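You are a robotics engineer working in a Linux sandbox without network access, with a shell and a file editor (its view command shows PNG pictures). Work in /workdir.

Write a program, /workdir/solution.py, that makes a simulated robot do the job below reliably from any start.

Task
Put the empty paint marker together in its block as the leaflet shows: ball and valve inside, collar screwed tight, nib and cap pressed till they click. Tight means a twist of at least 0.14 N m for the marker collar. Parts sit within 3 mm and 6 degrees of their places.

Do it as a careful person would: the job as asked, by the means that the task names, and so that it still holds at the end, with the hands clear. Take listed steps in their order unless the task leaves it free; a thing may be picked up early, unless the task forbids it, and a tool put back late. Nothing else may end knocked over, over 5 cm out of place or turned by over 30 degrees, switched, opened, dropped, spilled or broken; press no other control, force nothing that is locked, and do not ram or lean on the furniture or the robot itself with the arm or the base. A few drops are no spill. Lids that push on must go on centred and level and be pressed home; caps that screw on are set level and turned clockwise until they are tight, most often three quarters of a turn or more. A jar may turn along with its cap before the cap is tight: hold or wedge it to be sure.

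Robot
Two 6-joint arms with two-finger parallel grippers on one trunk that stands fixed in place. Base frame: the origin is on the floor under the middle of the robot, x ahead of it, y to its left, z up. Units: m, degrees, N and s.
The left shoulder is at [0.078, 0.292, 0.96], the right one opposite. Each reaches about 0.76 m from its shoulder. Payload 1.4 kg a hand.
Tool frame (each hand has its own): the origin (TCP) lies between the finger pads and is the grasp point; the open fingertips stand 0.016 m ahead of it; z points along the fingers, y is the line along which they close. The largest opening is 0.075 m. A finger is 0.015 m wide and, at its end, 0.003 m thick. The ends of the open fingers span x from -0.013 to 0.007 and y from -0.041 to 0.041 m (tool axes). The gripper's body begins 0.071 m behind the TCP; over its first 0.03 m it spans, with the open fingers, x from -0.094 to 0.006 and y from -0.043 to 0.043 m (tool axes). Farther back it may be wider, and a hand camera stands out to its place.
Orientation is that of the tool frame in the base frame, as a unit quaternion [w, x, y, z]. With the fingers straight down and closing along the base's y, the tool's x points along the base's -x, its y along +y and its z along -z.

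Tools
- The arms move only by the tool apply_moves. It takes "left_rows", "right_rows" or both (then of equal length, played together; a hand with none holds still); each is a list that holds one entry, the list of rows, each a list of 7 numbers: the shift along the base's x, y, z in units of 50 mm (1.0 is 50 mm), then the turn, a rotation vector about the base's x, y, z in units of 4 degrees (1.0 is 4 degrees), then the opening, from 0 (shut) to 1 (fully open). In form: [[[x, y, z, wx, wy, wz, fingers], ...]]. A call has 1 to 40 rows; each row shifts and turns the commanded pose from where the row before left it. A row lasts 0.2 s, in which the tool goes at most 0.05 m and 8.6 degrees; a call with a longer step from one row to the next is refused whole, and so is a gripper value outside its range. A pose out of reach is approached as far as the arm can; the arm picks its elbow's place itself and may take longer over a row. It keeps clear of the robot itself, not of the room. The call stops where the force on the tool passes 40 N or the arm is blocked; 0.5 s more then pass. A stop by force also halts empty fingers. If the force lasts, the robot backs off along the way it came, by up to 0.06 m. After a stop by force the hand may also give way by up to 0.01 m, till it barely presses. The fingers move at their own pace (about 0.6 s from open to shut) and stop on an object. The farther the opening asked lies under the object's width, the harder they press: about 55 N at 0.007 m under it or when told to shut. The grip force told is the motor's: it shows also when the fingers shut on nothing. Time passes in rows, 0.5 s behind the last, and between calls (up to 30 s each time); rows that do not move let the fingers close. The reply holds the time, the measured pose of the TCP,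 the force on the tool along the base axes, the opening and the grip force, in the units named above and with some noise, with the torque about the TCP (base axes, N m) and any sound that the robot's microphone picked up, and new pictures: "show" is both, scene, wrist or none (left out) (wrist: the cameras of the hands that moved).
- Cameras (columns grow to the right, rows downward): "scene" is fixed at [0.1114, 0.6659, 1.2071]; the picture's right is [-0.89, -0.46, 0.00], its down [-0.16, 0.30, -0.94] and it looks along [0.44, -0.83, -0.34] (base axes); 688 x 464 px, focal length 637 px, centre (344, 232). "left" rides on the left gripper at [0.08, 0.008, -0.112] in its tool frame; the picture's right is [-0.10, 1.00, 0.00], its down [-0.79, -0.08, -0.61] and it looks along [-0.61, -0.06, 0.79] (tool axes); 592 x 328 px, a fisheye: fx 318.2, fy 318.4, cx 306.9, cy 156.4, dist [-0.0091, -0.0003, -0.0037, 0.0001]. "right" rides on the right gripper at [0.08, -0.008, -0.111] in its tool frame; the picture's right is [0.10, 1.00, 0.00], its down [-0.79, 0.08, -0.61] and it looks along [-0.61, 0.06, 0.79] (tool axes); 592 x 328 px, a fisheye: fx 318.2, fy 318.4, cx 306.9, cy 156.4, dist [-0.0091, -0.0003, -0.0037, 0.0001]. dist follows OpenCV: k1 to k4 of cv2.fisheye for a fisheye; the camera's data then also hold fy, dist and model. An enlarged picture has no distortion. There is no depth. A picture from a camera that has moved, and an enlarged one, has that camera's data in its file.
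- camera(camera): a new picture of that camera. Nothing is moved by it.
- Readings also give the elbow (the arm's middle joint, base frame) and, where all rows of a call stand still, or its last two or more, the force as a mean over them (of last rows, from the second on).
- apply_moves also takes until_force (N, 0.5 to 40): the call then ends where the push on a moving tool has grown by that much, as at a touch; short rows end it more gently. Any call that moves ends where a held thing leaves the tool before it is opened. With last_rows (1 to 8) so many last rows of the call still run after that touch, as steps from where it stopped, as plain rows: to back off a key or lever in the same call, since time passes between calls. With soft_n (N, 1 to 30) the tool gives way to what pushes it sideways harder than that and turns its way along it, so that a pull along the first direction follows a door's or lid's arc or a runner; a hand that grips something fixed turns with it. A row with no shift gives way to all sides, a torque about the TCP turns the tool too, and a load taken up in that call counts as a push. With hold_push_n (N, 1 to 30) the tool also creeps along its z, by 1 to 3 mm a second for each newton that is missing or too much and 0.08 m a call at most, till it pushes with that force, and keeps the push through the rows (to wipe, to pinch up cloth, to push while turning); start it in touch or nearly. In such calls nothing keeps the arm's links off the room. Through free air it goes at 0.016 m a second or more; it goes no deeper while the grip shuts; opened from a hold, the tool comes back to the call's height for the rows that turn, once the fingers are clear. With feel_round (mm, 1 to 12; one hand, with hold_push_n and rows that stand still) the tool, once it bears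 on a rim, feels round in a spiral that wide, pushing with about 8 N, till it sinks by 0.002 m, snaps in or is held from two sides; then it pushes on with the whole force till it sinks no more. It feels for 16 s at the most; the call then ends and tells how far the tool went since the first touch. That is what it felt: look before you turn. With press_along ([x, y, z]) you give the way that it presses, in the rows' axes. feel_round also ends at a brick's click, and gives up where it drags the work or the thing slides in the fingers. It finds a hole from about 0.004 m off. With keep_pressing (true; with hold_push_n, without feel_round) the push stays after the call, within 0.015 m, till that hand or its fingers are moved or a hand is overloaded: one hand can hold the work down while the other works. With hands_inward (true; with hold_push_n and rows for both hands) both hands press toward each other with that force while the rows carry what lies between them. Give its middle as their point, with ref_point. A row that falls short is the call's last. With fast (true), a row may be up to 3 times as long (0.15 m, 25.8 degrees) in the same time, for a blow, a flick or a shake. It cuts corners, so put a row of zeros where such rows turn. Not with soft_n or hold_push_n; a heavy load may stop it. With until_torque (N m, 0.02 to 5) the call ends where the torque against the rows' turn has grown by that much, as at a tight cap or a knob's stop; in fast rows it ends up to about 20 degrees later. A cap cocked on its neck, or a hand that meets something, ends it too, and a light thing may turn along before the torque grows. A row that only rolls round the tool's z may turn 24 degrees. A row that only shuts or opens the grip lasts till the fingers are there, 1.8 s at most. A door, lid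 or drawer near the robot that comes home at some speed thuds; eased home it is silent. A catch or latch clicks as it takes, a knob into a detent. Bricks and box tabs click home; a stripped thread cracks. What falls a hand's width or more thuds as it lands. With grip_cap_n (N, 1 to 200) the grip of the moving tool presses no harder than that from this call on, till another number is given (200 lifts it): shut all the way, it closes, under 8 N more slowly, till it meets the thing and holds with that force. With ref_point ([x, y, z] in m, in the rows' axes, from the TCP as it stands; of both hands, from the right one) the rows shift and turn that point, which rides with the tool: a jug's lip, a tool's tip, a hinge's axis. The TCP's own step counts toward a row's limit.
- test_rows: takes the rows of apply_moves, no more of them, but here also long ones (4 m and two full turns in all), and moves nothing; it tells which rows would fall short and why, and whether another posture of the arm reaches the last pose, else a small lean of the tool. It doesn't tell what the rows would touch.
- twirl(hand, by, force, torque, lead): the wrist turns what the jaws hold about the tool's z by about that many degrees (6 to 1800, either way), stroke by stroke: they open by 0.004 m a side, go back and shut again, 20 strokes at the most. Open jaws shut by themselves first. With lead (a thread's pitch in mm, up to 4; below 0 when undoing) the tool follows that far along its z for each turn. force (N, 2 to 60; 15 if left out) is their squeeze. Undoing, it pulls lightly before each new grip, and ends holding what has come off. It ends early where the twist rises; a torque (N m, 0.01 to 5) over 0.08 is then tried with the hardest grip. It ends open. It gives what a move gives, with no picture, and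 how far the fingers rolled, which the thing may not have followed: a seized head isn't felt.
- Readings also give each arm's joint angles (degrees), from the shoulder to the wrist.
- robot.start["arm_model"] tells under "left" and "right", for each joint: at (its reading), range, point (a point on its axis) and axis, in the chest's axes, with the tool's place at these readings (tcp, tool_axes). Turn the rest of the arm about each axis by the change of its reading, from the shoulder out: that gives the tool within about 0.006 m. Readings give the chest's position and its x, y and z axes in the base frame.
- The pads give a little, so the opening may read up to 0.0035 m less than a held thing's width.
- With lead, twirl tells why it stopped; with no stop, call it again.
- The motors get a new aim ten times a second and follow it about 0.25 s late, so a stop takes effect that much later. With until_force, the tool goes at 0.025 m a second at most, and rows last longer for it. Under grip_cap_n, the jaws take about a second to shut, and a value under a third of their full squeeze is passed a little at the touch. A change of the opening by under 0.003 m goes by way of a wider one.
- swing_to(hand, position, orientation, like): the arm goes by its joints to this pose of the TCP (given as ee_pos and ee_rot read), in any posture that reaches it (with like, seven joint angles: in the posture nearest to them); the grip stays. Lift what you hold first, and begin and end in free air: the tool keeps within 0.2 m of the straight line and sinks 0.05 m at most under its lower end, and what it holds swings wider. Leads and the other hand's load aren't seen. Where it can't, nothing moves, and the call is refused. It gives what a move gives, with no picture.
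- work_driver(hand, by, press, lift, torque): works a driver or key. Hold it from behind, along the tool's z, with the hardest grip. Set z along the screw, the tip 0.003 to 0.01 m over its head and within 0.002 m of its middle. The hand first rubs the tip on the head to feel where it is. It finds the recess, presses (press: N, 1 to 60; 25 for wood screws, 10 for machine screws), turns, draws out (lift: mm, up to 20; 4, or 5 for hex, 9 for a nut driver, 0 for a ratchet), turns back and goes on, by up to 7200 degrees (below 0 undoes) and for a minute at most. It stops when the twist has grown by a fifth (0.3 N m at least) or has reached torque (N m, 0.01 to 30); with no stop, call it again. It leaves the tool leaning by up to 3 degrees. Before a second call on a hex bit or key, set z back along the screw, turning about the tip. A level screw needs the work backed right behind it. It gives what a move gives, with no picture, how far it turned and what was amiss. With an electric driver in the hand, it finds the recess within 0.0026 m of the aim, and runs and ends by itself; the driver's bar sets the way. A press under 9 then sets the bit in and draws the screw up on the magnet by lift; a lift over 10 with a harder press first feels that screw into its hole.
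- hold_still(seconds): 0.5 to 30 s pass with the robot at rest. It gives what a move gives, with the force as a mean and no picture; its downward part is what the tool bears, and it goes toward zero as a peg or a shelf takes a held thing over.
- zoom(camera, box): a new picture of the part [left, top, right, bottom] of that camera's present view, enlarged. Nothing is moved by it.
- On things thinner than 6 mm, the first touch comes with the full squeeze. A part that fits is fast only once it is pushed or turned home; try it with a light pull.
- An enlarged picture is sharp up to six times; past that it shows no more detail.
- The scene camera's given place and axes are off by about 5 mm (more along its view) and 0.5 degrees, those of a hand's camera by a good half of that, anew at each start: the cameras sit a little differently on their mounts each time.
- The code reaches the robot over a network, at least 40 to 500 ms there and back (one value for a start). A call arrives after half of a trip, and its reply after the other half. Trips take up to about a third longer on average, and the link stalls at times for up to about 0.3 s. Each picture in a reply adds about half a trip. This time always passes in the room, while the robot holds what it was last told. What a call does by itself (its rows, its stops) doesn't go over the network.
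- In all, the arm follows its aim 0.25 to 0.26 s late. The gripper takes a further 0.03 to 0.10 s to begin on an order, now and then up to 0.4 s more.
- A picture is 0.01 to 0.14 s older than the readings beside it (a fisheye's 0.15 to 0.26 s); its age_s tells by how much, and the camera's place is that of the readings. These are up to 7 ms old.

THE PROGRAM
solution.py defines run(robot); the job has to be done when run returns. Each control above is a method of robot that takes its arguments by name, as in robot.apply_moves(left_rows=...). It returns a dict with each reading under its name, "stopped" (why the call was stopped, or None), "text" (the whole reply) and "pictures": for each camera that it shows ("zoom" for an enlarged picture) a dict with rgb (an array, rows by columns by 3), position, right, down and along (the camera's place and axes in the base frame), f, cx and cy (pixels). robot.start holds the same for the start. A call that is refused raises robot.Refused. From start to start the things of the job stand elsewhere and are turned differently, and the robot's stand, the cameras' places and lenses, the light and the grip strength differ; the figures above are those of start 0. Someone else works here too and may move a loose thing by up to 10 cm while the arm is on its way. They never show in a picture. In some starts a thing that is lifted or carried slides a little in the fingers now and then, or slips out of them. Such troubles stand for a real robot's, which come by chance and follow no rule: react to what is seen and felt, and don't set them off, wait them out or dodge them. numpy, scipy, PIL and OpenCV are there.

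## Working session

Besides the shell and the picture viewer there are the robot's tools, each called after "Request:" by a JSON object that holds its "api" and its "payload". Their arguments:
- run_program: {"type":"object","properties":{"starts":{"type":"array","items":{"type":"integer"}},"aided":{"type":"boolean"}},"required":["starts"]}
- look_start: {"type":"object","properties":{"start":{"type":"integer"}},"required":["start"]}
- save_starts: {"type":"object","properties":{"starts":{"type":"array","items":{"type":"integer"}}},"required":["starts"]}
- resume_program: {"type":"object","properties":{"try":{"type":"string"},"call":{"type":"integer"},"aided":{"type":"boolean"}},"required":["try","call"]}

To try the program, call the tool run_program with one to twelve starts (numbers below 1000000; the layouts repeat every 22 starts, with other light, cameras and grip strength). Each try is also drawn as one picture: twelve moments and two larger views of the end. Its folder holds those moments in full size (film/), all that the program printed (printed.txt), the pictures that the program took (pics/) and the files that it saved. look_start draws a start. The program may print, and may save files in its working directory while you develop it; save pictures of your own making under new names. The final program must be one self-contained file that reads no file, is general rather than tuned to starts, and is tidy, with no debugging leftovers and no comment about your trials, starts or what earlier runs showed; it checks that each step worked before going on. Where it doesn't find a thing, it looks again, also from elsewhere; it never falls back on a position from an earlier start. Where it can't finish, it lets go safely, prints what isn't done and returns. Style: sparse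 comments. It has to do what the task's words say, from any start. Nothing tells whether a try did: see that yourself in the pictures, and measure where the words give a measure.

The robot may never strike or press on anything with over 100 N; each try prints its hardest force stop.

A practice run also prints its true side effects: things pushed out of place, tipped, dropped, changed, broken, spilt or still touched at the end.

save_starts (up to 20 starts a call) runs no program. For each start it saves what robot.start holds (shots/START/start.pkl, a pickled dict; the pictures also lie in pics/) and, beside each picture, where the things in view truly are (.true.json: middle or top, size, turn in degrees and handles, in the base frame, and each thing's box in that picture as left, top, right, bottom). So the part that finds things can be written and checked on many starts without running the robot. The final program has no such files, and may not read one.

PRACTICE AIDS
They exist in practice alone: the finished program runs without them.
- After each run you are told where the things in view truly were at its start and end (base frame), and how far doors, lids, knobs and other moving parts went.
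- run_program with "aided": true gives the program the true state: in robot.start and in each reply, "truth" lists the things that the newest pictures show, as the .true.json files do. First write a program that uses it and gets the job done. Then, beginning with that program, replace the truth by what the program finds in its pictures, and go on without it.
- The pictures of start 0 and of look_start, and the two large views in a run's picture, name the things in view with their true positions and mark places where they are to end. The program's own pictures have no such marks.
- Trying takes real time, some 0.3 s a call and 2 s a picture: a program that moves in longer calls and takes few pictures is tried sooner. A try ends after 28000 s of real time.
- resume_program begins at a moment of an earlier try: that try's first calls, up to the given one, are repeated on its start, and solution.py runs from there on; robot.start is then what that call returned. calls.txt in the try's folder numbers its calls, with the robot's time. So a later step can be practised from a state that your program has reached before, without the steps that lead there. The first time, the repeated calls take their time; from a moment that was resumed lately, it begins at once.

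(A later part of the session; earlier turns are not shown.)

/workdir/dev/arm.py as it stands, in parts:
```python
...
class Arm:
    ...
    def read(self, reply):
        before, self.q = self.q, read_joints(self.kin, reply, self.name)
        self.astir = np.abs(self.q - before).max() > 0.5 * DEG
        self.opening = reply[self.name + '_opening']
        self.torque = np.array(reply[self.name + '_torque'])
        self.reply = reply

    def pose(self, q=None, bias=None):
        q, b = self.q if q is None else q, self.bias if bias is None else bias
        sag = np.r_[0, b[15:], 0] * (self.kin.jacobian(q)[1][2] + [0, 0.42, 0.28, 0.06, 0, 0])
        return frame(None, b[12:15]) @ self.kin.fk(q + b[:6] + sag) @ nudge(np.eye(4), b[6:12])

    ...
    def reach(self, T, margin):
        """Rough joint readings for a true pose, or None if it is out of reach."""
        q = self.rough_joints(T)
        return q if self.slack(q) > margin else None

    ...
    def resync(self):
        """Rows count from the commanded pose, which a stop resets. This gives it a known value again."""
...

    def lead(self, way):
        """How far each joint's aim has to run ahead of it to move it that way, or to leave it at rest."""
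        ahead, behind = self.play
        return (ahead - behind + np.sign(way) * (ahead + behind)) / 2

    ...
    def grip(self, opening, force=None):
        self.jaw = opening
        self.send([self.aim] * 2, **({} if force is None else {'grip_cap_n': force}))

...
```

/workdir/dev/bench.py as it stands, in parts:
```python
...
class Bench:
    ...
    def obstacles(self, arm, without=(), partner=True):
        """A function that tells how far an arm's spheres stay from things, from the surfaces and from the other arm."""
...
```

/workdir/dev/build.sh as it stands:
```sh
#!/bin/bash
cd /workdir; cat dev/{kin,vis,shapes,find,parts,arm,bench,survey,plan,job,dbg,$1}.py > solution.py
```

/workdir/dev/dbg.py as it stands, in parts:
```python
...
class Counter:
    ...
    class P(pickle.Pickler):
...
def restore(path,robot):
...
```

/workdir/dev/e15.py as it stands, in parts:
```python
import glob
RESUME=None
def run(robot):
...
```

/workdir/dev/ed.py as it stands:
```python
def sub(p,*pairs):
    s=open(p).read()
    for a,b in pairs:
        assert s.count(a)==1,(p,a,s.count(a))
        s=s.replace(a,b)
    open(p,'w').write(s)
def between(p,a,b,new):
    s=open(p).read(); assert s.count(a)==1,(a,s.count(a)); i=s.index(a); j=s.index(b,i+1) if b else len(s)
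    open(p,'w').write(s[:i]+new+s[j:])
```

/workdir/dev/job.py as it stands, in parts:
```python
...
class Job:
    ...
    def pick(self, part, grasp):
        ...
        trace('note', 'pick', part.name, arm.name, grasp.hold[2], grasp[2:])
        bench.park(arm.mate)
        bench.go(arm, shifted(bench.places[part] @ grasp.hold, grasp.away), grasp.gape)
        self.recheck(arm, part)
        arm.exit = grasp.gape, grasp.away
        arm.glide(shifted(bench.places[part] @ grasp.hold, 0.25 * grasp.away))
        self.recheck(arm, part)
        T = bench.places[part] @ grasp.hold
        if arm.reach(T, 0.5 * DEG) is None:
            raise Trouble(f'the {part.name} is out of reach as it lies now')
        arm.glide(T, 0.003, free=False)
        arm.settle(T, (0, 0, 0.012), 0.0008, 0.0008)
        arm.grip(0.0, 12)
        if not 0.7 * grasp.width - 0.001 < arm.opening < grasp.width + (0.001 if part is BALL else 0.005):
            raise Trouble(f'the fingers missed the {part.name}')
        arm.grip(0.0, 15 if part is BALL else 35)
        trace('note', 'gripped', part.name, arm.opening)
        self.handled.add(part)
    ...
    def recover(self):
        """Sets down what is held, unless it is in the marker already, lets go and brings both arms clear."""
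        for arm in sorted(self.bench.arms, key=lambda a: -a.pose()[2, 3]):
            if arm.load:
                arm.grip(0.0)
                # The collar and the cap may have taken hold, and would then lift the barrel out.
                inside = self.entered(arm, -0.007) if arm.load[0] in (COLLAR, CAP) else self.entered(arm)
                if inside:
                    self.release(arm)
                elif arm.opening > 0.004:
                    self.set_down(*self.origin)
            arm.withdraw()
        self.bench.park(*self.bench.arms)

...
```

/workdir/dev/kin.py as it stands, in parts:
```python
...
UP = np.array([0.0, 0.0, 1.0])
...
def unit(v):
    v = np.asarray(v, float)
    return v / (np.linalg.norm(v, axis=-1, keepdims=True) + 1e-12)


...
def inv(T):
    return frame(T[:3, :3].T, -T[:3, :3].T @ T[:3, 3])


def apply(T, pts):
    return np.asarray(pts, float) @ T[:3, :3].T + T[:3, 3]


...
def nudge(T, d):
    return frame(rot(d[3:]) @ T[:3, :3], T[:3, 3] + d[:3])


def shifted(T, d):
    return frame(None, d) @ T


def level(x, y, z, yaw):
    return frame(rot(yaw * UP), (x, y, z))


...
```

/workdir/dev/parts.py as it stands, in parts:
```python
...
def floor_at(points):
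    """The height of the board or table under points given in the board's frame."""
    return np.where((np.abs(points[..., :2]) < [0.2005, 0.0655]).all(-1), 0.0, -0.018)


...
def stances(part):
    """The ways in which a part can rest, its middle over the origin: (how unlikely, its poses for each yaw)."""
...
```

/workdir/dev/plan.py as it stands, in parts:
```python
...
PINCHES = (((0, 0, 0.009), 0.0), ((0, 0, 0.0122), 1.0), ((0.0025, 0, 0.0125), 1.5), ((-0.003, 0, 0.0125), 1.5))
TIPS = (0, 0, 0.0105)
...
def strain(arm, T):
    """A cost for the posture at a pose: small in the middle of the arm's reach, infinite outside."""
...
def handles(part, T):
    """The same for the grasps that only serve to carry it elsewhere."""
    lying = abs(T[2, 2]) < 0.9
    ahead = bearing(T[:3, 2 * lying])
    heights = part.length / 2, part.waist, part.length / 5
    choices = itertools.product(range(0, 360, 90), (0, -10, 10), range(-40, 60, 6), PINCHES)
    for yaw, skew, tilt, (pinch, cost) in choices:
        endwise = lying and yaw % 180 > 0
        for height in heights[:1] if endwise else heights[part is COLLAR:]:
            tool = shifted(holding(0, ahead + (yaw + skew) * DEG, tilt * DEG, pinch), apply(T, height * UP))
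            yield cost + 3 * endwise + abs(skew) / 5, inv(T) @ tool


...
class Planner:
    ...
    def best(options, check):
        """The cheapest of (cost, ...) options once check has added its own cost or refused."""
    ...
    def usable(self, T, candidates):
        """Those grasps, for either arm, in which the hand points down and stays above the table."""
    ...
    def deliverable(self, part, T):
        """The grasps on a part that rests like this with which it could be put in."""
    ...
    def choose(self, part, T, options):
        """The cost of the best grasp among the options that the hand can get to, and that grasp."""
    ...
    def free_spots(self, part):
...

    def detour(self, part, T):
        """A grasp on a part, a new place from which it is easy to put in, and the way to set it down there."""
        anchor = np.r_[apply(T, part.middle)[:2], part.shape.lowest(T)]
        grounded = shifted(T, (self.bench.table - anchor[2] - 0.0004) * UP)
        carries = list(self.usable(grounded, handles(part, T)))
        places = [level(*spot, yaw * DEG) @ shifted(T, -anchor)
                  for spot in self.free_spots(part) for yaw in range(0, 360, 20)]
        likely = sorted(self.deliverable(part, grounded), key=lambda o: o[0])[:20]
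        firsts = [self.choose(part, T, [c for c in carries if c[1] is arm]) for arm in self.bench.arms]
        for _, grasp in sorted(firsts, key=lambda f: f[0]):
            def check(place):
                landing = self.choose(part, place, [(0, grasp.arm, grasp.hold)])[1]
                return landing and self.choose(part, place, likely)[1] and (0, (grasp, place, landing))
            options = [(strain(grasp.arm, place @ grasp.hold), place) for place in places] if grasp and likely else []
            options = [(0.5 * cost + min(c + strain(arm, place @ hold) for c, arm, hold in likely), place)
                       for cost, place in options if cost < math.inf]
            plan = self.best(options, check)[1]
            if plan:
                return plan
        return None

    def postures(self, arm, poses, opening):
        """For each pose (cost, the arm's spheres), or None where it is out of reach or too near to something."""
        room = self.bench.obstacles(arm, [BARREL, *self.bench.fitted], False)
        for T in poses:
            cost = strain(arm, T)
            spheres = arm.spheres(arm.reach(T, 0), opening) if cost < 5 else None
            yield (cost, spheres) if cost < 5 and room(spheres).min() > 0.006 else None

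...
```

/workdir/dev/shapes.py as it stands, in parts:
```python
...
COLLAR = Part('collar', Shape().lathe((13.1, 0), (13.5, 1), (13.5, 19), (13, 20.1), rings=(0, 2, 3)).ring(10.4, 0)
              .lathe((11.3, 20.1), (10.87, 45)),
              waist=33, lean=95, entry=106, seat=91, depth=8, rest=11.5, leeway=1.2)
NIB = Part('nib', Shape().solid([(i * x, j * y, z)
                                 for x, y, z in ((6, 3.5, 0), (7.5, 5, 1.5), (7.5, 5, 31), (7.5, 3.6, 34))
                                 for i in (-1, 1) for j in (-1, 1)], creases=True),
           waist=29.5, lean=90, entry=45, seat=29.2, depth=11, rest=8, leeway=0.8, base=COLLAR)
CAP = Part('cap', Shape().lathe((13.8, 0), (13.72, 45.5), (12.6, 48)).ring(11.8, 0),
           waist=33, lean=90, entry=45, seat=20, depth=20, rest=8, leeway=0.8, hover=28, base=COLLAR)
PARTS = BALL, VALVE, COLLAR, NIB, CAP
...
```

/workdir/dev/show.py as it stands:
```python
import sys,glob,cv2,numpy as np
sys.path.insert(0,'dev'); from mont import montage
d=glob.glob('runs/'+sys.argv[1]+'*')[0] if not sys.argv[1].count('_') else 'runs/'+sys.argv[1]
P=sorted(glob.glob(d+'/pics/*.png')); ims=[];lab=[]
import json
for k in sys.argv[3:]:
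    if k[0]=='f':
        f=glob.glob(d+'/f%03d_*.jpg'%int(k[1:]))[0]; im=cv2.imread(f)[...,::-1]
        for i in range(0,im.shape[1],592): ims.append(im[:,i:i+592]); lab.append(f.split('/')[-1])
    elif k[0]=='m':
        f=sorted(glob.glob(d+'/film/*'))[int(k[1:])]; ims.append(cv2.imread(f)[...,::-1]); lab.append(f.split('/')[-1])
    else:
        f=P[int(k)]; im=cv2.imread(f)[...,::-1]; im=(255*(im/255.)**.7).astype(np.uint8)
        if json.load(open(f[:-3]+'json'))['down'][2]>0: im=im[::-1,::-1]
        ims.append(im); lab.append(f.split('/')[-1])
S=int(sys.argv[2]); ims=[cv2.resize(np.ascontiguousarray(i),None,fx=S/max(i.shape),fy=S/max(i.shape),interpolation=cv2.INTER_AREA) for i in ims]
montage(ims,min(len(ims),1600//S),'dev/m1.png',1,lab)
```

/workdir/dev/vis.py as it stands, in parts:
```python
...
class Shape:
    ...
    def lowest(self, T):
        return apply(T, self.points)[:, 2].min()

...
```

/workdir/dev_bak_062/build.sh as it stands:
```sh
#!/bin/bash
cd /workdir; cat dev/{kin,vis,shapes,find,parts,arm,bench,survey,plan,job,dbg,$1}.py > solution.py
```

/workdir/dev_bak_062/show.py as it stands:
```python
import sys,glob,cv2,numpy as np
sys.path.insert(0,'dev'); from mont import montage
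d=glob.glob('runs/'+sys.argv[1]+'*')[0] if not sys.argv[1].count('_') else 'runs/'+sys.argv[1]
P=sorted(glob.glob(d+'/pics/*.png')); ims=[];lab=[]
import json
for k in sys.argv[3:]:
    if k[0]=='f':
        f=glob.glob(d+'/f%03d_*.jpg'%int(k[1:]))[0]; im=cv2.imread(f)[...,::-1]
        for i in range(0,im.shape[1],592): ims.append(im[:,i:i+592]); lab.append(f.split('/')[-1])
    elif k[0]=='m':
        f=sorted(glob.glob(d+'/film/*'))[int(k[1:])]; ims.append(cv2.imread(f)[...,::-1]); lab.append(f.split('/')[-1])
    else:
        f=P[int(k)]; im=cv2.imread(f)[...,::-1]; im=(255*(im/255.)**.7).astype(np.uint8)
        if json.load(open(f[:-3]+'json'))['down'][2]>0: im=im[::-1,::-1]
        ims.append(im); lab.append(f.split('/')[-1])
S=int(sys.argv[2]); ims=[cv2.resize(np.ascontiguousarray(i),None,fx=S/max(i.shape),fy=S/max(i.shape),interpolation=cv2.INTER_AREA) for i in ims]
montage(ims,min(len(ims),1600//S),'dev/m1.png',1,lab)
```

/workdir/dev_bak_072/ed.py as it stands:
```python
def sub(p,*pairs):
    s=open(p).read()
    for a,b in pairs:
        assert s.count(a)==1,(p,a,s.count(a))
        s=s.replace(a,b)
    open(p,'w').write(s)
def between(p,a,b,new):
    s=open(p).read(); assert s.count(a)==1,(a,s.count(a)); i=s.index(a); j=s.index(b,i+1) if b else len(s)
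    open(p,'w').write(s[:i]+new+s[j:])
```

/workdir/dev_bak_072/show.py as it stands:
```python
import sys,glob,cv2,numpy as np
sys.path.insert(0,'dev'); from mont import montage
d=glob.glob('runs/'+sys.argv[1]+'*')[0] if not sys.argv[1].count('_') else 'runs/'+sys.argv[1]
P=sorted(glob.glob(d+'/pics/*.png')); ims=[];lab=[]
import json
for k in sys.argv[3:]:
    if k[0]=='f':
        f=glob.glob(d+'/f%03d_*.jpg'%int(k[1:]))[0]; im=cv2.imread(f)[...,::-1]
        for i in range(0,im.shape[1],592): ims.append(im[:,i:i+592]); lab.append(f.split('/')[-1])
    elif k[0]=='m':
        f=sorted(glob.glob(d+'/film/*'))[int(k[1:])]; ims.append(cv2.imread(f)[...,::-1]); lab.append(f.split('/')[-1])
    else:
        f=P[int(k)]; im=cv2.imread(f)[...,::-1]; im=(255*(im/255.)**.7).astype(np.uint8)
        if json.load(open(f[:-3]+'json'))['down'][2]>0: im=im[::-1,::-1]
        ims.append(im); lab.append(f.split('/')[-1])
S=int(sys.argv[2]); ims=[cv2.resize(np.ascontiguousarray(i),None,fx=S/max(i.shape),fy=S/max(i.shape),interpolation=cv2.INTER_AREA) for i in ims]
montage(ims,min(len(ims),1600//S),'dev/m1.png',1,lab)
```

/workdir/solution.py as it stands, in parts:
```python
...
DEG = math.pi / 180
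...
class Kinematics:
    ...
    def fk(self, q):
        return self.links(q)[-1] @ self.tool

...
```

Request:
{"api": "resume_program", "payload": {"try": "072_start586645", "call": 655, "aided": true}}

```text
start 586645: the program ran to its end; ended at 1232 s after 7 calls; force stops 0; side effects: none; picture: runs/079_start586645/film.png
truly, at the start (base frame, m): mixing ball middle [0.547, 0.092, 0.763], turned -6.0 degrees; marker valve middle [0.579, 0.135, 0.775], turned -46.0 degrees; marker collar middle [0.459, -0.088, 0.753], turned 89.0 degrees; felt nib middle [0.465, 0.001, 0.757], turned -19.0 degrees; jumbo marker cap middle [0.524, -0.301, 0.753], turned -173.0 degrees; empty marker barrel middle [0.56, -0.06, 0.81], turned -90.0 degrees; marker filling board middle [0.56, -0.06, 0.767], turned -90.0 degrees
truly, at the end (base frame, m): marker collar middle [0.558, -0.058, 0.871], turned 18.0 degrees; felt nib middle [0.558, -0.058, 0.895], turned 18.0 degrees; jumbo marker cap middle [0.49, -0.335, 0.754], turned -85.0 degrees; empty marker barrel middle [0.558, -0.058, 0.81], turned -90.0 degrees; marker filling board middle [0.558, -0.058, 0.767], turned -90.0 degrees
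[ -3.13  86.7    4.69  82.48  92.03 -16.53] [-3.1, 86.7, 0.0, 4.7, 82.5, 92.0, -16.5]
[ -3.13  71.7    4.69  82.48  92.03 -16.53] [ -3.18  70.97   4.7   80.52  91.92 -16.5 ] [0.6084, -0.3485, 0.9285] [2.3, -0.6, 1.0] ['clock: 1219.5']
    [ -3.17  72.02   4.12  83.12  91.9  -16.53]
[ -3.17  54.61  39.77  87.    91.9  -16.53] [ -3.21  56.    38.83  86.13  92.01 -16.61] [0.5, -0.3431, 0.9078] [5.3, 1.0, 0.7] ['clock: 1223.9']
    [ -3.19  52.72  41.4   82.79  92.01 -16.52]
[-8.  5. 80. 70. 90.  0.] [-7.65  5.59 79.09 73.09 90.6  -1.49] [0.3909, -0.3474, 1.0661] [2.2, 0.7, 1.8] ['clock: 1228.5']
    [-7.68  5.58 81.02 70.83 90.48 -0.61]
```

```bash
cd /workdir && cp dev_bak_072/arm.py dev/arm.py && cd dev && python - <<'E'
from ed import sub
sub('arm.py',
("""    def lead(self, way):""",'''    def unlock(self):
        """Frees an elbow that has gone past straight: high up, the wrist's end stop makes it bend the right way."""
        if self.exit:
            with contextlib.suppress(Trouble):
                self.grip(self.exit[0])
            self.load = self.exit = None
        for pitches in ((60 * DEG, 5 * DEG, min(self.q[3], 85 * DEG)), np.array([43, 40, 87]) * DEG):
            self.aim = np.r_[self.q[0], pitches, self.q[4:]]
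            self.command = self.kin.fk(self.aim)
            self.resync()

    def lead(self, way):'''))
sub('job.py',
("""        if arm.reach(T, 0.5 * DEG) is None:
""","""        if arm.reach(T, DEG) is None:
            arm.shunned.append(arm.q)
"""),
("""-a.pose()[2, 3]):
""","""-a.pose()[2, 3]):
            if arm.q[2] + arm.kin.bend < 4 * DEG:
                arm.unlock()
"""))
E
cd ..; dev/build.sh e15; sed -i "s/^RESUME=None/RESUME=('072_start586645','4ins3')/" solution.py
```

```text
(no output)
```

Request:
{"api": "resume_program", "payload": {"try": "072_start586645", "call": 655, "aided": true}}

```text
start 586645: the program ran to its end; ended at 1424 s after 124 calls; force stops 0; side effects: none; picture: runs/080_start586645/film.png
truly, at the start (base frame, m): mixing ball middle [0.547, 0.092, 0.763], turned -6.0 degrees; marker valve middle [0.579, 0.135, 0.775], turned -46.0 degrees; marker collar middle [0.459, -0.088, 0.753], turned 89.0 degrees; felt nib middle [0.465, 0.001, 0.757], turned -19.0 degrees; jumbo marker cap middle [0.524, -0.301, 0.753], turned -173.0 degrees; empty marker barrel middle [0.56, -0.06, 0.81], turned -90.0 degrees; marker filling board middle [0.56, -0.06, 0.767], turned -90.0 degrees
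truly, at the end (base frame, m): marker valve middle [0.557, -0.058, 0.857], turned -61.0 degrees; marker collar middle [0.558, -0.058, 0.871], turned 18.0 degrees; felt nib middle [0.558, -0.058, 0.895], turned 18.0 degrees; jumbo marker cap middle [0.558, -0.058, 0.893], turned 138.0 degrees; empty marker barrel middle [0.558, -0.058, 0.81], turned -90.0 degrees
the right arm fell short: out of reach
```

```bash
cd /workdir && dev/build.sh e15; sed -i "s/^RESUME=None/RESUME=('072_start586645','4ins1')/" solution.py
```

```text
(no output)
```

Request:
{"api": "resume_program", "payload": {"try": "072_start586645", "call": 506, "aided": true}}

```text
start 586645: the program ran to its end; ended at 1195 s after 122 calls; force stops 0; side effects: none; picture: runs/081_start586645/film.png
truly, at the start (base frame, m): mixing ball middle [0.547, 0.092, 0.763], turned -6.0 degrees; marker valve middle [0.579, 0.135, 0.775], turned -46.0 degrees; marker collar middle [0.459, -0.088, 0.753], turned 89.0 degrees; felt nib middle [0.465, 0.001, 0.757], turned -19.0 degrees; jumbo marker cap middle [0.524, -0.301, 0.753], turned -173.0 degrees; empty marker barrel middle [0.56, -0.06, 0.81], turned -90.0 degrees; marker filling board middle [0.56, -0.06, 0.767], turned -90.0 degrees
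truly, at the end (base frame, m): marker valve middle [0.558, -0.058, 0.857], turned -61.0 degrees; marker collar middle [0.558, -0.058, 0.871], turned 18.0 degrees; felt nib middle [0.558, -0.058, 0.895], turned 18.0 degrees; jumbo marker cap middle [0.558, -0.058, 0.893], turned 139.0 degrees; empty marker barrel middle [0.558, -0.058, 0.81], turned -90.0 degrees
```

```bash
cd /workdir && grep -E "inspect|TROUBLE|DONE|pick|detected|recheck" runs/081_start586645/log.txt | cut -c1-200; python dev/final.py; wc -l solution.py; tail -32 solution.py
```

```text
inspect cap 3 [array([ 1.82,  0.87, -0.01]), array([1.54, 0.58, 0.07])]
inspect cap 3 [array([ 2.  ,  0.88, -0.01]), array([1.44, 0.62, 0.07])]
pick cap right [ 0.71  0.   -0.71  0.04] (0.02759999999982361, 0.04359999999982361, array([-0.02, -0.  ,  0.06]))
fit 1 recheck [ 0.4   0.57 -0.44  0.   -0.01  0.  ] 0.8401638183809745 0
fit 2 recheck [ 0.36  0.71 -0.26  0.03 -0.2  -0.06] 0.7766334683983562 0
DONE True
2291 lines; 0 over 120; longest 120
2290 solution.py
                    self.release(arm)
                elif arm.opening > 0.004:
                    self.set_down(*self.origin)
            arm.withdraw()
        self.bench.park(*self.bench.arms)

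    def attempt(self, action):
        try:
            action()
        except (Trouble, self.robot.Refused, ValueError, cv2.error) as trouble:
            print(trouble)
            return False
        return True

    def persist(self, action, tries=7):
        for failures in range(1, tries + 1):
            if self.attempt(action):
                return True
            any(self.attempt(self.recover) for _ in range(3))
            if failures % 3 == 0:
                self.scout.forget()
        return False


def run(robot):
    job = Job(robot)
    steps = ['put the ball in', 'put the valve in', 'screw the collar on tight', 'press the nib in', 'press the cap on']
    for i, part in enumerate(PARTS):
        if not job.persist(functools.partial(job.install, part)):
            print('Not done:', ', '.join(steps[i:]))
            return
    print('The marker is put together.' if job.persist(job.recover) else 'Not done: bring the hands clear')
```

```bash
cd /workdir && cp solution.py dev/final_082.py; grep -cE "trace\(|open\(|pickle|truth" solution.py; python -c "print([s%22 for s in (304848, 943268, 327347, 215617, 398799, 710407, 540536, 782913, 555542, 800498, 405726, 711330)])"
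```

```text
0
[16, 18, 9, 17, 5, 5, 18, 21, 20, 6, 2, 4]
```

Request:
{"api": "run_program", "payload": {"starts": [304848,943268,327347,215617,398799,710407,540536,782913,555542,800498,405726,711330]}}

```text
start 304848: the program ran to its end; ended at 1069 s after 671 calls; force stops 0; side effects: none; picture: runs/082_start304848/film.png
truly, at the start (base frame, m): marker valve middle [0.475, 0.222, 0.748], turned -167.0 degrees; marker collar middle [0.456, -0.051, 0.78], turned -29.0 degrees; felt nib middle [0.482, 0.044, 0.775], turned -90.0 degrees; jumbo marker cap middle [0.506, -0.236, 0.754], turned -11.0 degrees
truly, at the end (base frame, m): marker valve middle [0.509, -0.009, 0.857], turned 102.0 degrees; marker collar middle [0.509, -0.009, 0.871], turned -22.0 degrees; felt nib middle [0.509, -0.009, 0.895], turned -22.0 degrees; jumbo marker cap middle [0.509, -0.009, 0.893], turned 144.0 degrees; empty marker barrel middle [0.509, -0.009, 0.81], turned -90.0 degrees
The marker is put together.

start 943268: the program ran to its end; ended at 989 s after 617 calls; force stops 0; side effects: none; picture: runs/082_start943268/film.png
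truly, at the start (base frame, m): mixing ball middle [0.481, 0.088, 0.763], turned -103.0 degrees; marker valve middle [0.53, -0.023, 0.775], turned 133.0 degrees; marker collar middle [0.458, 0.164, 0.762], turned -120.0 degrees; felt nib middle [0.442, -0.078, 0.757], turned -100.0 degrees; jumbo marker cap middle [0.452, -0.012, 0.782], turned -15.0 degrees; empty marker barrel middle [0.438, 0.071, 0.81], turned -45.0 degrees; marker filling board middle [0.438, 0.071, 0.767], turned -45.0 degrees; paint marker leaflet middle [0.616, 0.279, 0.873], turned -41.0 degrees
truly, at the end (base frame, m): marker valve middle [0.439, 0.071, 0.857], turned 150.0 degrees; marker collar middle [0.439, 0.071, 0.871], turned -130.0 degrees; felt nib middle [0.439, 0.071, 0.895], turned -131.0 degrees; jumbo marker cap middle [0.439, 0.071, 0.893], turned 6.0 degrees; paint marker leaflet middle [0.616, 0.279, 0.873], turned -41.0 degrees; empty marker barrel middle [0.439, 0.071, 0.81], turned -45.0 degrees; marker filling board middle [0.439, 0.071, 0.767], turned -45.0 degrees
The marker is put together.

start 327347: the program ran to its end; ended at 1511 s after 869 calls; force stops 0; side effects: none; picture: runs/082_start327347/film.png
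truly, at the start (base frame, m): mixing ball middle [0.575, -0.012, 0.763], turned -111.0 degrees; marker valve middle [0.485, -0.148, 0.748], turned -161.0 degrees; marker collar middle [0.426, 0.084, 0.753], turned -126.0 degrees; felt nib middle [0.355, -0.02, 0.757], turned 90.0 degrees; jumbo marker cap middle [0.231, -0.113, 0.754], turned 40.0 degrees; empty marker barrel middle [0.424, -0.085, 0.81], turned -135.0 degrees; marker filling board middle [0.424, -0.085, 0.767], turned -135.0 degrees; paint marker leaflet middle [0.572, -0.354, 0.873], turned -132.0 degrees
truly, at the end (base frame, m): marker collar middle [0.425, -0.086, 0.871], turned 39.0 degrees; felt nib middle [0.425, -0.086, 0.895], turned 38.0 degrees; jumbo marker cap middle [0.259, -0.118, 0.764], turned -70.0 degrees; paint marker leaflet middle [0.572, -0.354, 0.873], turned -132.0 degrees; empty marker barrel middle [0.425, -0.086, 0.81], turned -136.0 degrees; marker filling board middle [0.425, -0.085, 0.767], turned -135.0 degrees
the right arm fell short: stopped in row 9 (right hand): the held thing left the tool; the commanded pose is now the measured one
found no way to pick up the cap
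found no way to pick up the cap
found no way to pick up the cap
found no way to pick up the cap
found no way to pick up the cap
found no way to pick up the cap
Not done: press the cap on

start 215617: the program ran to its end; ended at 1098 s after 677 calls; force stops 0; side effects: none; picture: runs/082_start215617/film.png
truly, at the start (base frame, m): mixing ball middle [0.463, -0.151, 0.763], turned -123.0 degrees; marker valve middle [0.466, 0.036, 0.775], turned 27.0 degrees; marker collar middle [0.458, -0.094, 0.78], turned -164.0 degrees; felt nib middle [0.5, -0.002, 0.775], turned 168.0 degrees; jumbo marker cap middle [0.54, -0.128, 0.782], turned -92.0 degrees; empty marker barrel middle [0.51, 0.04, 0.81], turned -90.0 degrees; marker filling board middle [0.51, 0.04, 0.767], turned -90.0 degrees
truly, at the end (base frame, m): marker valve middle [0.509, 0.04, 0.857], turned 2.0 degrees; marker collar middle [0.51, 0.04, 0.871], turned -146.0 degrees; felt nib middle [0.51, 0.04, 0.895], turned 34.0 degrees; jumbo marker cap middle [0.51, 0.04, 0.893], turned -73.0 degrees; empty marker barrel middle [0.51, 0.04, 0.81], turned -87.0 degrees
The marker is put together.

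start 398799: the program ran to its end; ended at 1370 s after 653 calls; force stops 0; side effects: none; picture: runs/082_start398799/film.png
truly, at the start (base frame, m): mixing ball middle [0.366, -0.187, 0.763], turned -40.0 degrees; marker valve middle [0.34, -0.057, 0.757], turned -34.0 degrees; marker collar middle [0.496, -0.177, 0.753], turned 29.0 degrees; felt nib middle [0.407, 0.024, 0.745], turned -135.0 degrees; jumbo marker cap middle [0.623, -0.032, 0.753], turned -138.0 degrees; empty marker barrel middle [0.424, -0.085, 0.81], turned -135.0 degrees; marker filling board middle [0.424, -0.085, 0.767], turned -135.0 degrees; paint marker leaflet middle [0.664, -0.201, 0.873], turned -130.0 degrees
truly, at the end (base frame, m): mixing ball middle [0.42, -0.088, 0.766], turned -34.0 degrees; marker valve middle [0.425, -0.085, 0.857], turned -18.0 degrees; marker collar middle [0.424, -0.085, 0.871], turned 108.0 degrees; felt nib middle [0.424, -0.085, 0.895], turned 108.0 degrees; jumbo marker cap middle [0.424, -0.085, 0.893], turned 13.0 degrees; empty marker barrel middle [0.424, -0.085, 0.81], turned -136.0 degrees; paint marker leaflet middle [0.664, -0.201, 0.873], turned -130.0 degrees; marker filling board middle [0.425, -0.085, 0.767], turned -135.0 degrees
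The marker is put together.

start 710407: the program ran to its end; ended at 1297 s after 737 calls; force stops 0; side effects: none; picture: runs/082_start710407/film.png
truly, at the start (base frame, m): mixing ball middle [0.366, -0.187, 0.763], turned -40.0 degrees; marker valve middle [0.34, -0.057, 0.757], turned -34.0 degrees; marker collar middle [0.496, -0.177, 0.753], turned 29.0 degrees; felt nib middle [0.407, 0.024, 0.745], turned -135.0 degrees; jumbo marker cap middle [0.623, -0.032, 0.753], turned -138.0 degrees; empty marker barrel middle [0.424, -0.085, 0.81], turned -135.0 degrees; marker filling board middle [0.424, -0.085, 0.767], turned -135.0 degrees; paint marker leaflet middle [0.664, -0.201, 0.873], turned -130.0 degrees
truly, at the end (base frame, m): mixing ball middle [0.426, -0.09, 0.766], turned -15.0 degrees; marker valve middle [0.424, -0.085, 0.857], turned -17.0 degrees; marker collar middle [0.425, -0.085, 0.871], turned 105.0 degrees; felt nib middle [0.425, -0.085, 0.895], turned 105.0 degrees; jumbo marker cap middle [0.425, -0.085, 0.893], turned 79.0 degrees; empty marker barrel middle [0.425, -0.085, 0.81], turned -137.0 degrees; paint marker leaflet middle [0.664, -0.201, 0.873], turned -130.0 degrees; marker filling board middle [0.424, -0.085, 0.767], turned -135.0 degrees
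the left arm fell short: stopped in row 31 (left hand): the held thing left the tool; the commanded pose is now the measured one
The marker is put together.

start 540536: the program ran to its end; ended at 982 s after 615 calls; force stops 0; side effects: none; picture: runs/082_start540536/film.png
truly, at the start (base frame, m): mixing ball middle [0.481, 0.088, 0.763], turned -103.0 degrees; marker valve middle [0.53, -0.023, 0.775], turned 133.0 degrees; marker collar middle [0.458, 0.164, 0.762], turned -120.0 degrees; felt nib middle [0.442, -0.078, 0.757], turned -100.0 degrees; jumbo marker cap middle [0.452, -0.012, 0.782], turned -15.0 degrees; empty marker barrel middle [0.438, 0.071, 0.81], turned -45.0 degrees; marker filling board middle [0.438, 0.071, 0.767], turned -45.0 degrees; paint marker leaflet middle [0.616, 0.28, 0.873], turned -41.0 degrees
truly, at the end (base frame, m): marker valve middle [0.438, 0.07, 0.857], turned 158.0 degrees; marker collar middle [0.438, 0.071, 0.871], turned -135.0 degrees; felt nib middle [0.438, 0.071, 0.895], turned -136.0 degrees; jumbo marker cap middle [0.438, 0.071, 0.893], turned -27.0 degrees; paint marker leaflet middle [0.616, 0.28, 0.873], turned -41.0 degrees; empty marker barrel middle [0.438, 0.071, 0.81], turned -45.0 degrees; marker filling board middle [0.438, 0.07, 0.767], turned -45.0 degrees
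The marker is put together.

start 782913: the program ran to its end; ended at 1246 s after 655 calls; force stops 0; side effects: none; picture: runs/082_start782913/film.png
truly, at the start (base frame, m): mixing ball middle [0.419, 0.172, 0.763], turned 164.0 degrees; marker valve middle [0.513, -0.071, 0.775], turned -15.0 degrees; marker collar middle [0.628, 0.017, 0.753], turned 135.0 degrees; felt nib middle [0.436, -0.091, 0.757], turned 59.0 degrees; jumbo marker cap middle [0.422, -0.057, 0.753], turned 139.0 degrees; empty marker barrel middle [0.438, 0.071, 0.81], turned -45.0 degrees; marker filling board middle [0.438, 0.071, 0.767], turned -45.0 degrees; paint marker leaflet middle [0.634, 0.17, 0.873], turned -41.0 degrees
truly, at the end (base frame, m): mixing ball middle [0.438, 0.07, 0.766], turned 145.0 degrees; marker collar middle [0.437, 0.07, 0.871], turned 80.0 degrees; felt nib middle [0.437, 0.07, 0.895], turned 79.0 degrees; jumbo marker cap middle [0.437, 0.07, 0.893], turned -162.0 degrees; empty marker barrel middle [0.437, 0.07, 0.81], turned -45.0 degrees; paint marker leaflet middle [0.634, 0.17, 0.873], turned -41.0 degrees; marker filling board middle [0.437, 0.07, 0.767], turned -45.0 degrees
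The marker is put together.

start 555542: the program ran to its end; ended at 947 s after 670 calls; force stops 0; side effects: none; picture: runs/082_start555542/film.png
truly, at the start (base frame, m): mixing ball middle [0.459, 0.17, 0.763], turned 44.0 degrees; marker valve middle [0.513, -0.043, 0.757], turned 60.0 degrees; marker collar middle [0.595, -0.105, 0.78], turned 40.0 degrees; felt nib middle [0.363, 0.049, 0.757], turned -135.0 degrees; jumbo marker cap middle [0.527, 0.214, 0.754], turned -50.0 degrees; paint marker leaflet middle [0.617, 0.31, 0.873], turned -49.0 degrees
truly, at the end (base frame, m): marker valve middle [0.509, 0.071, 0.857], turned 75.0 degrees; marker collar middle [0.508, 0.071, 0.871], turned 70.0 degrees; felt nib middle [0.508, 0.071, 0.895], turned -109.0 degrees; jumbo marker cap middle [0.508, 0.071, 0.893], turned -169.0 degrees; paint marker leaflet middle [0.617, 0.31, 0.873], turned -49.0 degrees; empty marker barrel middle [0.508, 0.071, 0.81], turned -45.0 degrees; marker filling board middle [0.509, 0.071, 0.767], turned -45.0 degrees
The marker is put together.

start 800498: the program ran to its end; ended at 863 s after 593 calls; force stops 0; side effects: none; picture: runs/082_start800498/film.png
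truly, at the start (base frame, m): mixing ball middle [0.445, 0.005, 0.763], turned 29.0 degrees; marker valve middle [0.456, -0.054, 0.757], turned -157.0 degrees; marker collar middle [0.544, -0.069, 0.78], turned 20.0 degrees; felt nib middle [0.37, 0.016, 0.757], turned -54.0 degrees; jumbo marker cap middle [0.363, 0.067, 0.782], turned 52.0 degrees; empty marker barrel middle [0.438, 0.071, 0.81], turned -45.0 degrees; marker filling board middle [0.438, 0.071, 0.767], turned -45.0 degrees; paint marker leaflet middle [0.523, 0.307, 0.873], turned -34.0 degrees
truly, at the end (base frame, m): marker valve middle [0.438, 0.07, 0.857], turned -142.0 degrees; marker collar middle [0.438, 0.071, 0.871], turned 34.0 degrees; felt nib middle [0.438, 0.071, 0.895], turned 34.0 degrees; jumbo marker cap middle [0.438, 0.071, 0.893], turned 104.0 degrees; paint marker leaflet middle [0.523, 0.307, 0.873], turned -34.0 degrees; empty marker barrel middle [0.438, 0.071, 0.81], turned -46.0 degrees; marker filling board middle [0.438, 0.071, 0.767], turned -45.0 degrees
The marker is put together.

start 405726: the program ran to its end; ended at 1186 s after 669 calls; force stops 0; side effects: none; picture: runs/082_start405726/film.png
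truly, at the start (base frame, m): mixing ball middle [0.52, -0.199, 0.763], turned -63.0 degrees; marker valve middle [0.546, 0.131, 0.775], turned -43.0 degrees; marker collar middle [0.674, -0.161, 0.753], turned -87.0 degrees; felt nib middle [0.475, 0.096, 0.757], turned -178.0 degrees; jumbo marker cap middle [0.503, 0.179, 0.782], turned -72.0 degrees
truly, at the end (base frame, m): mixing ball middle [0.563, -0.008, 0.766], turned -51.0 degrees; marker valve middle [0.559, -0.01, 0.857], turned -57.0 degrees; marker collar middle [0.56, -0.01, 0.871], turned -103.0 degrees; felt nib middle [0.56, -0.01, 0.895], turned -103.0 degrees; jumbo marker cap middle [0.56, -0.01, 0.893], turned -84.0 degrees
The marker is put together.

start 711330: the program ran to its end; ended at 1183 s after 728 calls; force stops 0; side effects: none; picture: runs/082_start711330/film.png
truly, at the start (base frame, m): mixing ball middle [0.602, 0.24, 0.763], turned 14.0 degrees; marker valve middle [0.503, 0.086, 0.775], turned -130.0 degrees; marker collar middle [0.454, 0.164, 0.753], turned 99.0 degrees; felt nib middle [0.456, -0.006, 0.757], turned 130.0 degrees; jumbo marker cap middle [0.528, 0.223, 0.782], turned 150.0 degrees; empty marker barrel middle [0.56, 0.09, 0.81], turned -90.0 degrees; marker filling board middle [0.56, 0.09, 0.767], turned -90.0 degrees
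truly, at the end (base frame, m): marker valve middle [0.559, 0.088, 0.857], turned -131.0 degrees; marker collar middle [0.559, 0.088, 0.871], turned -29.0 degrees; felt nib middle [0.559, 0.088, 0.895], turned 153.0 degrees; jumbo marker cap middle [0.559, 0.088, 0.893], turned 135.0 degrees; empty marker barrel middle [0.559, 0.088, 0.81], turned -90.0 degrees; marker filling board middle [0.56, 0.088, 0.767], turned -90.0 degrees; paint marker leaflet middle [0.753, 0.229, 0.873], turned -88.0 degrees
The marker is put together.
```

```bash
cd /workdir; rm -f dev/m1.png; ls runs/082_start327347/film; python dev/show.py 082_start327347 520 -1 -2 -3 -4 -5 m-1; cat dev/t36.py; ls /tmp/w/ck_L9.pkl; ls -d runs/0[67]*/ | awk -F'start' '{s=$2+0; if (s%22==9) print $0}'
```

```text
00_0s.png
01_42s.png
02_78s.png
03_132s.png
04_247s.png
05_400s.png
06_570s.png
07_786s.png
08_969s.png
09_1173s.png
10_1346s.png
11_1511s.png
exec(open('/workdir/dev/t5.py').read())
dv.trace=lambda k,*a: 0
half=int(sys.argv[1]); N=int(sys.argv[2]); only=set(map(int,sys.argv[3:])); res=collections.Counter()
def case(n):
    rng=np.random.default_rng(n); s=n%22; part=PARTS[1+(n//22)%4]
    b=restore(f'/tmp/w/ck_L{s}.pkl',None); P=Planner(b)
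    for p in PARTS[:PARTS.index(part)]: b.places.pop(p); b.fitted[p]=level(0,0,p.seat+(.091 if p.base else 0),n*.7)
    room=b.obstacles(b.arms[0],[part],False); at=apply(b.places[part],part.middle)
    while True:
        r,a=.11*math.sqrt(rng.random()),rng.random()*7; spot=apply(inv(b.board),at+[r*math.cos(a),r*math.sin(a),0]); spot[2]=floor_at(spot)
        st=stances(part); poses=st[1+rng.integers(2)*(part is NIB)][1]
        T=shifted(level(0,0,0,rng.random()*7)@poses[0],apply(b.board,spot)); pts=apply(T,part.shape.points)
        if np.ptp(floor_at(apply(inv(b.board),pts)))==0 and room(np.c_[np.vstack([pts,apply(T,np.linspace([0,0,0],2*part.middle,6))]),np.zeros(len(pts)+6)])[0]>.003 and spot[1]<.07: break
    piv=frame(None,part.middle); T=nudge(T@piv,np.r_[0,0,rng.normal()*.0006,rng.normal(size=2)*.025,0])@inv(piv)
    b.places[part]=T
    return b,P,part,T,spot
if __name__=='__main__' or 1:
  for n in sorted(only or range(352,352+N))[half::2]:
    b,P,part,T,spot=case(n)
    on=P.deliverable(part,T); c,g=P.choose(part,T,on); d=c>7 and P.detour(part,T)
    k='detour' if d else 'direct' if g else 'NONE'; res[part.name,k]+=1
    if k=='NONE':
        car=list(P.usable(T,handles(part,T))); f=[P.choose(part,T,[c for c in car if c[1] is a])[1] is not None for a in b.arms]
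        print(n,n%22,part.name,(spot*1000).round(),'world',apply(T,part.middle).round(3),'yaw',round(bearing((inv(b.board)@T)[:3,2])/DEG),'float %.1f'%((part.shape.lowest(T)-apply(b.board,spot)[2])*1000),len(on),f,flush=True)
  print(sorted(res.items()))
/tmp/w/ck_L9.pkl
runs/067_start273/
runs/068_start317/
runs/071_start310407/
```

View /workdir/dev/m1.png

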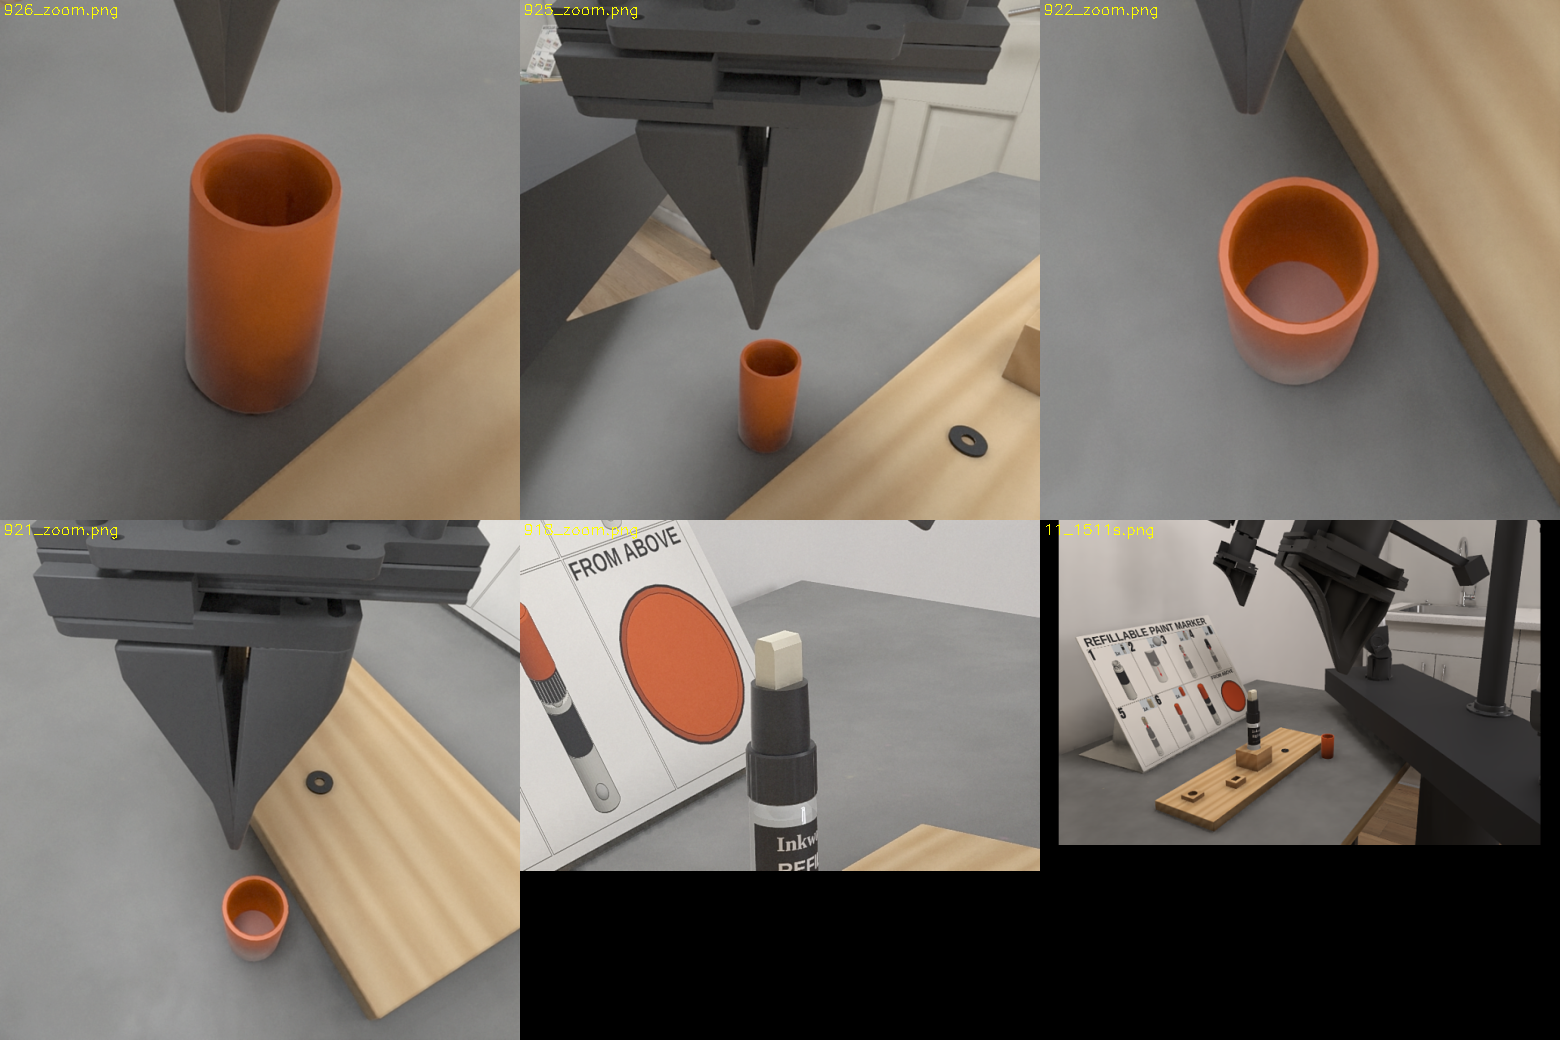

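```bash
cd /workdir && rm -rf dev_bak_082 && mkdir dev_bak_082 && cp dev/*.py dev_bak_082/ && cd dev && python - <<'E'
from ed import sub
s=open('plan.py').read()
a=s.index("    def detour(self"); b=s.index("    def postures(")
s=s[:a]+'''    def grounded(self, part, T):
        return shifted(T, (self.bench.table - part.shape.lowest(T) - 0.0004) * UP)

    def new_place(self, part, T, grasp):
        """Where a part that is to rest like this is easy to put in from, and the way to set it down there."""
        anchor = np.r_[apply(T, part.middle)[:2], part.shape.lowest(T)]
        likely = sorted(self.deliverable(part, self.grounded(part, T)), key=lambda o: o[0])[:20]
        places = [level(*spot, yaw * DEG) @ shifted(T, -anchor)
                  for spot in self.free_spots(part) for yaw in range(0, 360, 20) if likely]

        def check(place):
            landing = self.choose(part, place, [(0, grasp.arm, grasp.hold)])[1]
            return landing and self.choose(part, place, likely)[1] and (0, (place, landing))
        options = [(strain(grasp.arm, place @ grasp.hold), place) for place in places]
        options = [(0.5 * cost + min(c + strain(arm, place @ hold) for c, arm, hold in likely), place)
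                   for cost, place in options if cost < math.inf]
        return self.best(options, check)[1]

    def detour(self, part, T):
        """A grasp on a part, its new place and the way to set it down. One that stands on its head is laid down."""
        upended = T[2, 2] < -0.9
        carries = [(cost, arm, hold) for cost, arm, hold in self.usable(self.grounded(part, T), handles(part, T))
                   if not (upended and -0.75 < (T @ hold)[2, 0] < 0.45)]
        firsts = [self.choose(part, T, [c for c in carries if c[1] is arm]) for arm in self.bench.arms]
        for _, grasp in sorted((f for f in firsts if f[1]), key=lambda f: f[0]):
            tip = upended * (math.pi - part.lean) * unit(np.cross(UP, (T @ grasp.hold)[:3, 2]))
            plan = self.new_place(part, nudge(T, np.r_[0, 0, 0, tip]), grasp)
            if plan:
                return grasp, *plan
        return None

'''+s[b:]
open('plan.py','w').write(s)
sub('plan.py',("""    choices = itertools.product(range(0, 360, 90), (0, -10, 10), range(-40, 60, 6), PINCHES)
""","""    yaws = range(0, 360, 90 if lying or part is NIB else 30)
    choices = itertools.product(yaws, (0, -10, 10), range(-40, 60, 6), PINCHES)
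"""))
E
cd ..; cat > dev/t44.py <<'E'
exec(open('/workdir/dev/t5.py').read())
dv.trace=lambda k,*a: 0
def tilt(T): return round(math.degrees(math.atan2(-T[2,0],-T[2,2])))
def test(tag,b,part,T):
    t=time.time(); P=Planner(b); b.places[part]=T; d=P.detour(part,T)
    if not d: print(tag,part.name,T[:3,3],'NONE',flush=True); return
    b.places[part]=d[1]; c,g=P.choose(part,d[1],P.deliverable(part,d[1]))
    print(tag,part.name,T[:3,3],d[0].arm.name,tilt(T@d[0].hold),'h%.0f'%(1000*apply(d[0].hold,TIPS)[2]),'->',tilt(d[1]@d[0].hold),d[1][:3,3],d[1][2,2].round(2),round(c,1),int(time.time()-t),flush=True)
h=int(sys.argv[1])
if h==0:
    b=restore('/workdir/runs/071_start310407/ck_4ins1.pkl',None).bench
    W=b.board@inv(level(.425,-.085,.758,-135*DEG)); test('case',b,CAP,shifted(stances(CAP)[-1][1][0],apply(W,(.259,-.118,.74))))
for n in range(h,22,2):
    rng=np.random.default_rng(n); s=n%22; part=(CAP,COLLAR)[n%3==0]
    b=restore(f'/tmp/w/ck_L{s}.pkl',None)
    for p in PARTS[:PARTS.index(part)]: b.places.pop(p); b.fitted[p]=level(0,0,p.seat+(.091 if p.base else 0),n*.7)
    room=b.obstacles(b.arms[0],[part],False); at=apply(b.places[part],part.middle)
    while True:
        r,a=.08*math.sqrt(rng.random()),rng.random()*7; spot=apply(inv(b.board),at+[r*math.cos(a),r*math.sin(a),0]); spot[2]=floor_at(spot)
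        T=shifted(stances(part)[-1][1][0],apply(b.board,spot)); pts=apply(T,part.shape.points)
        if np.ptp(floor_at(apply(inv(b.board),pts)))==0 and room(np.c_[pts,np.zeros(len(pts))])[0]>.003 and spot[1]<.07: break
    test(n,b,part,T)
E
export OMP_NUM_THREADS=1 OPENBLAS_NUM_THREADS=1; timeout 150 python dev/t44.py 0 > /tmp/a 2>&1 & timeout 150 python dev/t44.py 1 > /tmp/b 2>&1; wait; cat /tmp/a /tmp/b; grep -n "swing_to" runs/082_start327347/calls.txt | tail -3; tail -2 runs/082_start327347/calls.txt
```

```text
case cap [ 0.26 -0.1   0.79] NONE
0 collar [0.47 0.21 0.78] right 56 h10 -> -29 [ 0.39 -0.28  0.75] -0.09 1.9 5
2 cap [0.49 0.22 0.77] right 56 h10 -> -34 [ 0.39 -0.35  0.74] -0.0 1.6 5
4 cap [0.46 0.18 0.78] right 56 h10 -> -34 [ 0.39 -0.22  0.74] -0.0 1.7 3
6 collar [ 0.51 -0.03  0.81] right 50 h10 -> -35 [ 0.37 -0.08  0.76] -0.09 2.1 2
8 cap [ 0.55 -0.03  0.8 ] left 56 h25 -> -34 [0.28 0.29 0.75] -0.0 3.1 6
10 cap [0.43 0.05 0.79] right 50 h11 -> -40 [ 0.28 -0.21  0.78] -0.0 1.6 6
12 collar [0.38 0.03 0.79] right 50 h34 -> -35 [ 0.29 -0.2   0.78] -0.09 1.7 5
14 cap [0.45 0.16 0.81] right 56 h25 -> -34 [0.32 0.03 0.75] -0.0 1.8 3
16 cap [ 0.44 -0.23  0.79] right 50 h11 -> -40 [ 0.54 -0.19  0.78] -0.0 3.2 5
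18 collar [0.41 0.11 0.81] left 50 h10 -> -35 [0.3  0.03 0.76] -0.09 3.8 4
20 cap [0.48 0.15 0.81] right 56 h10 -> -34 [ 0.37 -0.04  0.75] -0.0 1.8 5
1 cap [0.48 0.18 0.81] right 56 h25 -> -34 [ 0.33 -0.26  0.76] -0.0 1.6 9
3 collar [ 0.53 -0.03  0.8 ] right 50 h10 -> -35 [ 0.38 -0.1   0.75] -0.09 2.2 2
5 cap [0.62 0.02 0.79] left 56 h10 -> -34 [0.38 0.1  0.76] -0.0 3.4 3
7 cap [ 0.58 -0.18  0.81] left 56 h25 -> -34 [0.4  0.25 0.75] -0.0 1.6 5
9 collar [0.39 0.16 0.78] right 50 h10 -> -35 [ 0.29 -0.2   0.77] -0.09 1.9 2
11 cap [0.36 0.12 0.79] right 50 h25 -> -40 [ 0.46 -0.05  0.77] -0.0 3.6 5
13 cap [0.54 0.02 0.81] right 56 h25 -> -34 [ 0.37 -0.08  0.75] -0.0 1.7 3
15 collar [ 0.52 -0.12  0.79] right 50 h10 -> -35 [ 0.39 -0.32  0.74] -0.09 2.0 2
17 cap [ 0.49 -0.1   0.8 ] NONE
19 cap [0.5  0.16 0.8 ] right 56 h10 -> -34 [ 0.33 -0.31  0.75] -0.0 1.6 8
21 collar [ 0.63 -0.06  0.78] right 56 h10 -> -29 [ 0.34 -0.06  0.75] -0.09 2.2 2
567:567 1021.5 s swing_to
568:568 1022.4 s swing_to
868 1502.7 s zoom
869 1511.3 s apply_moves
```

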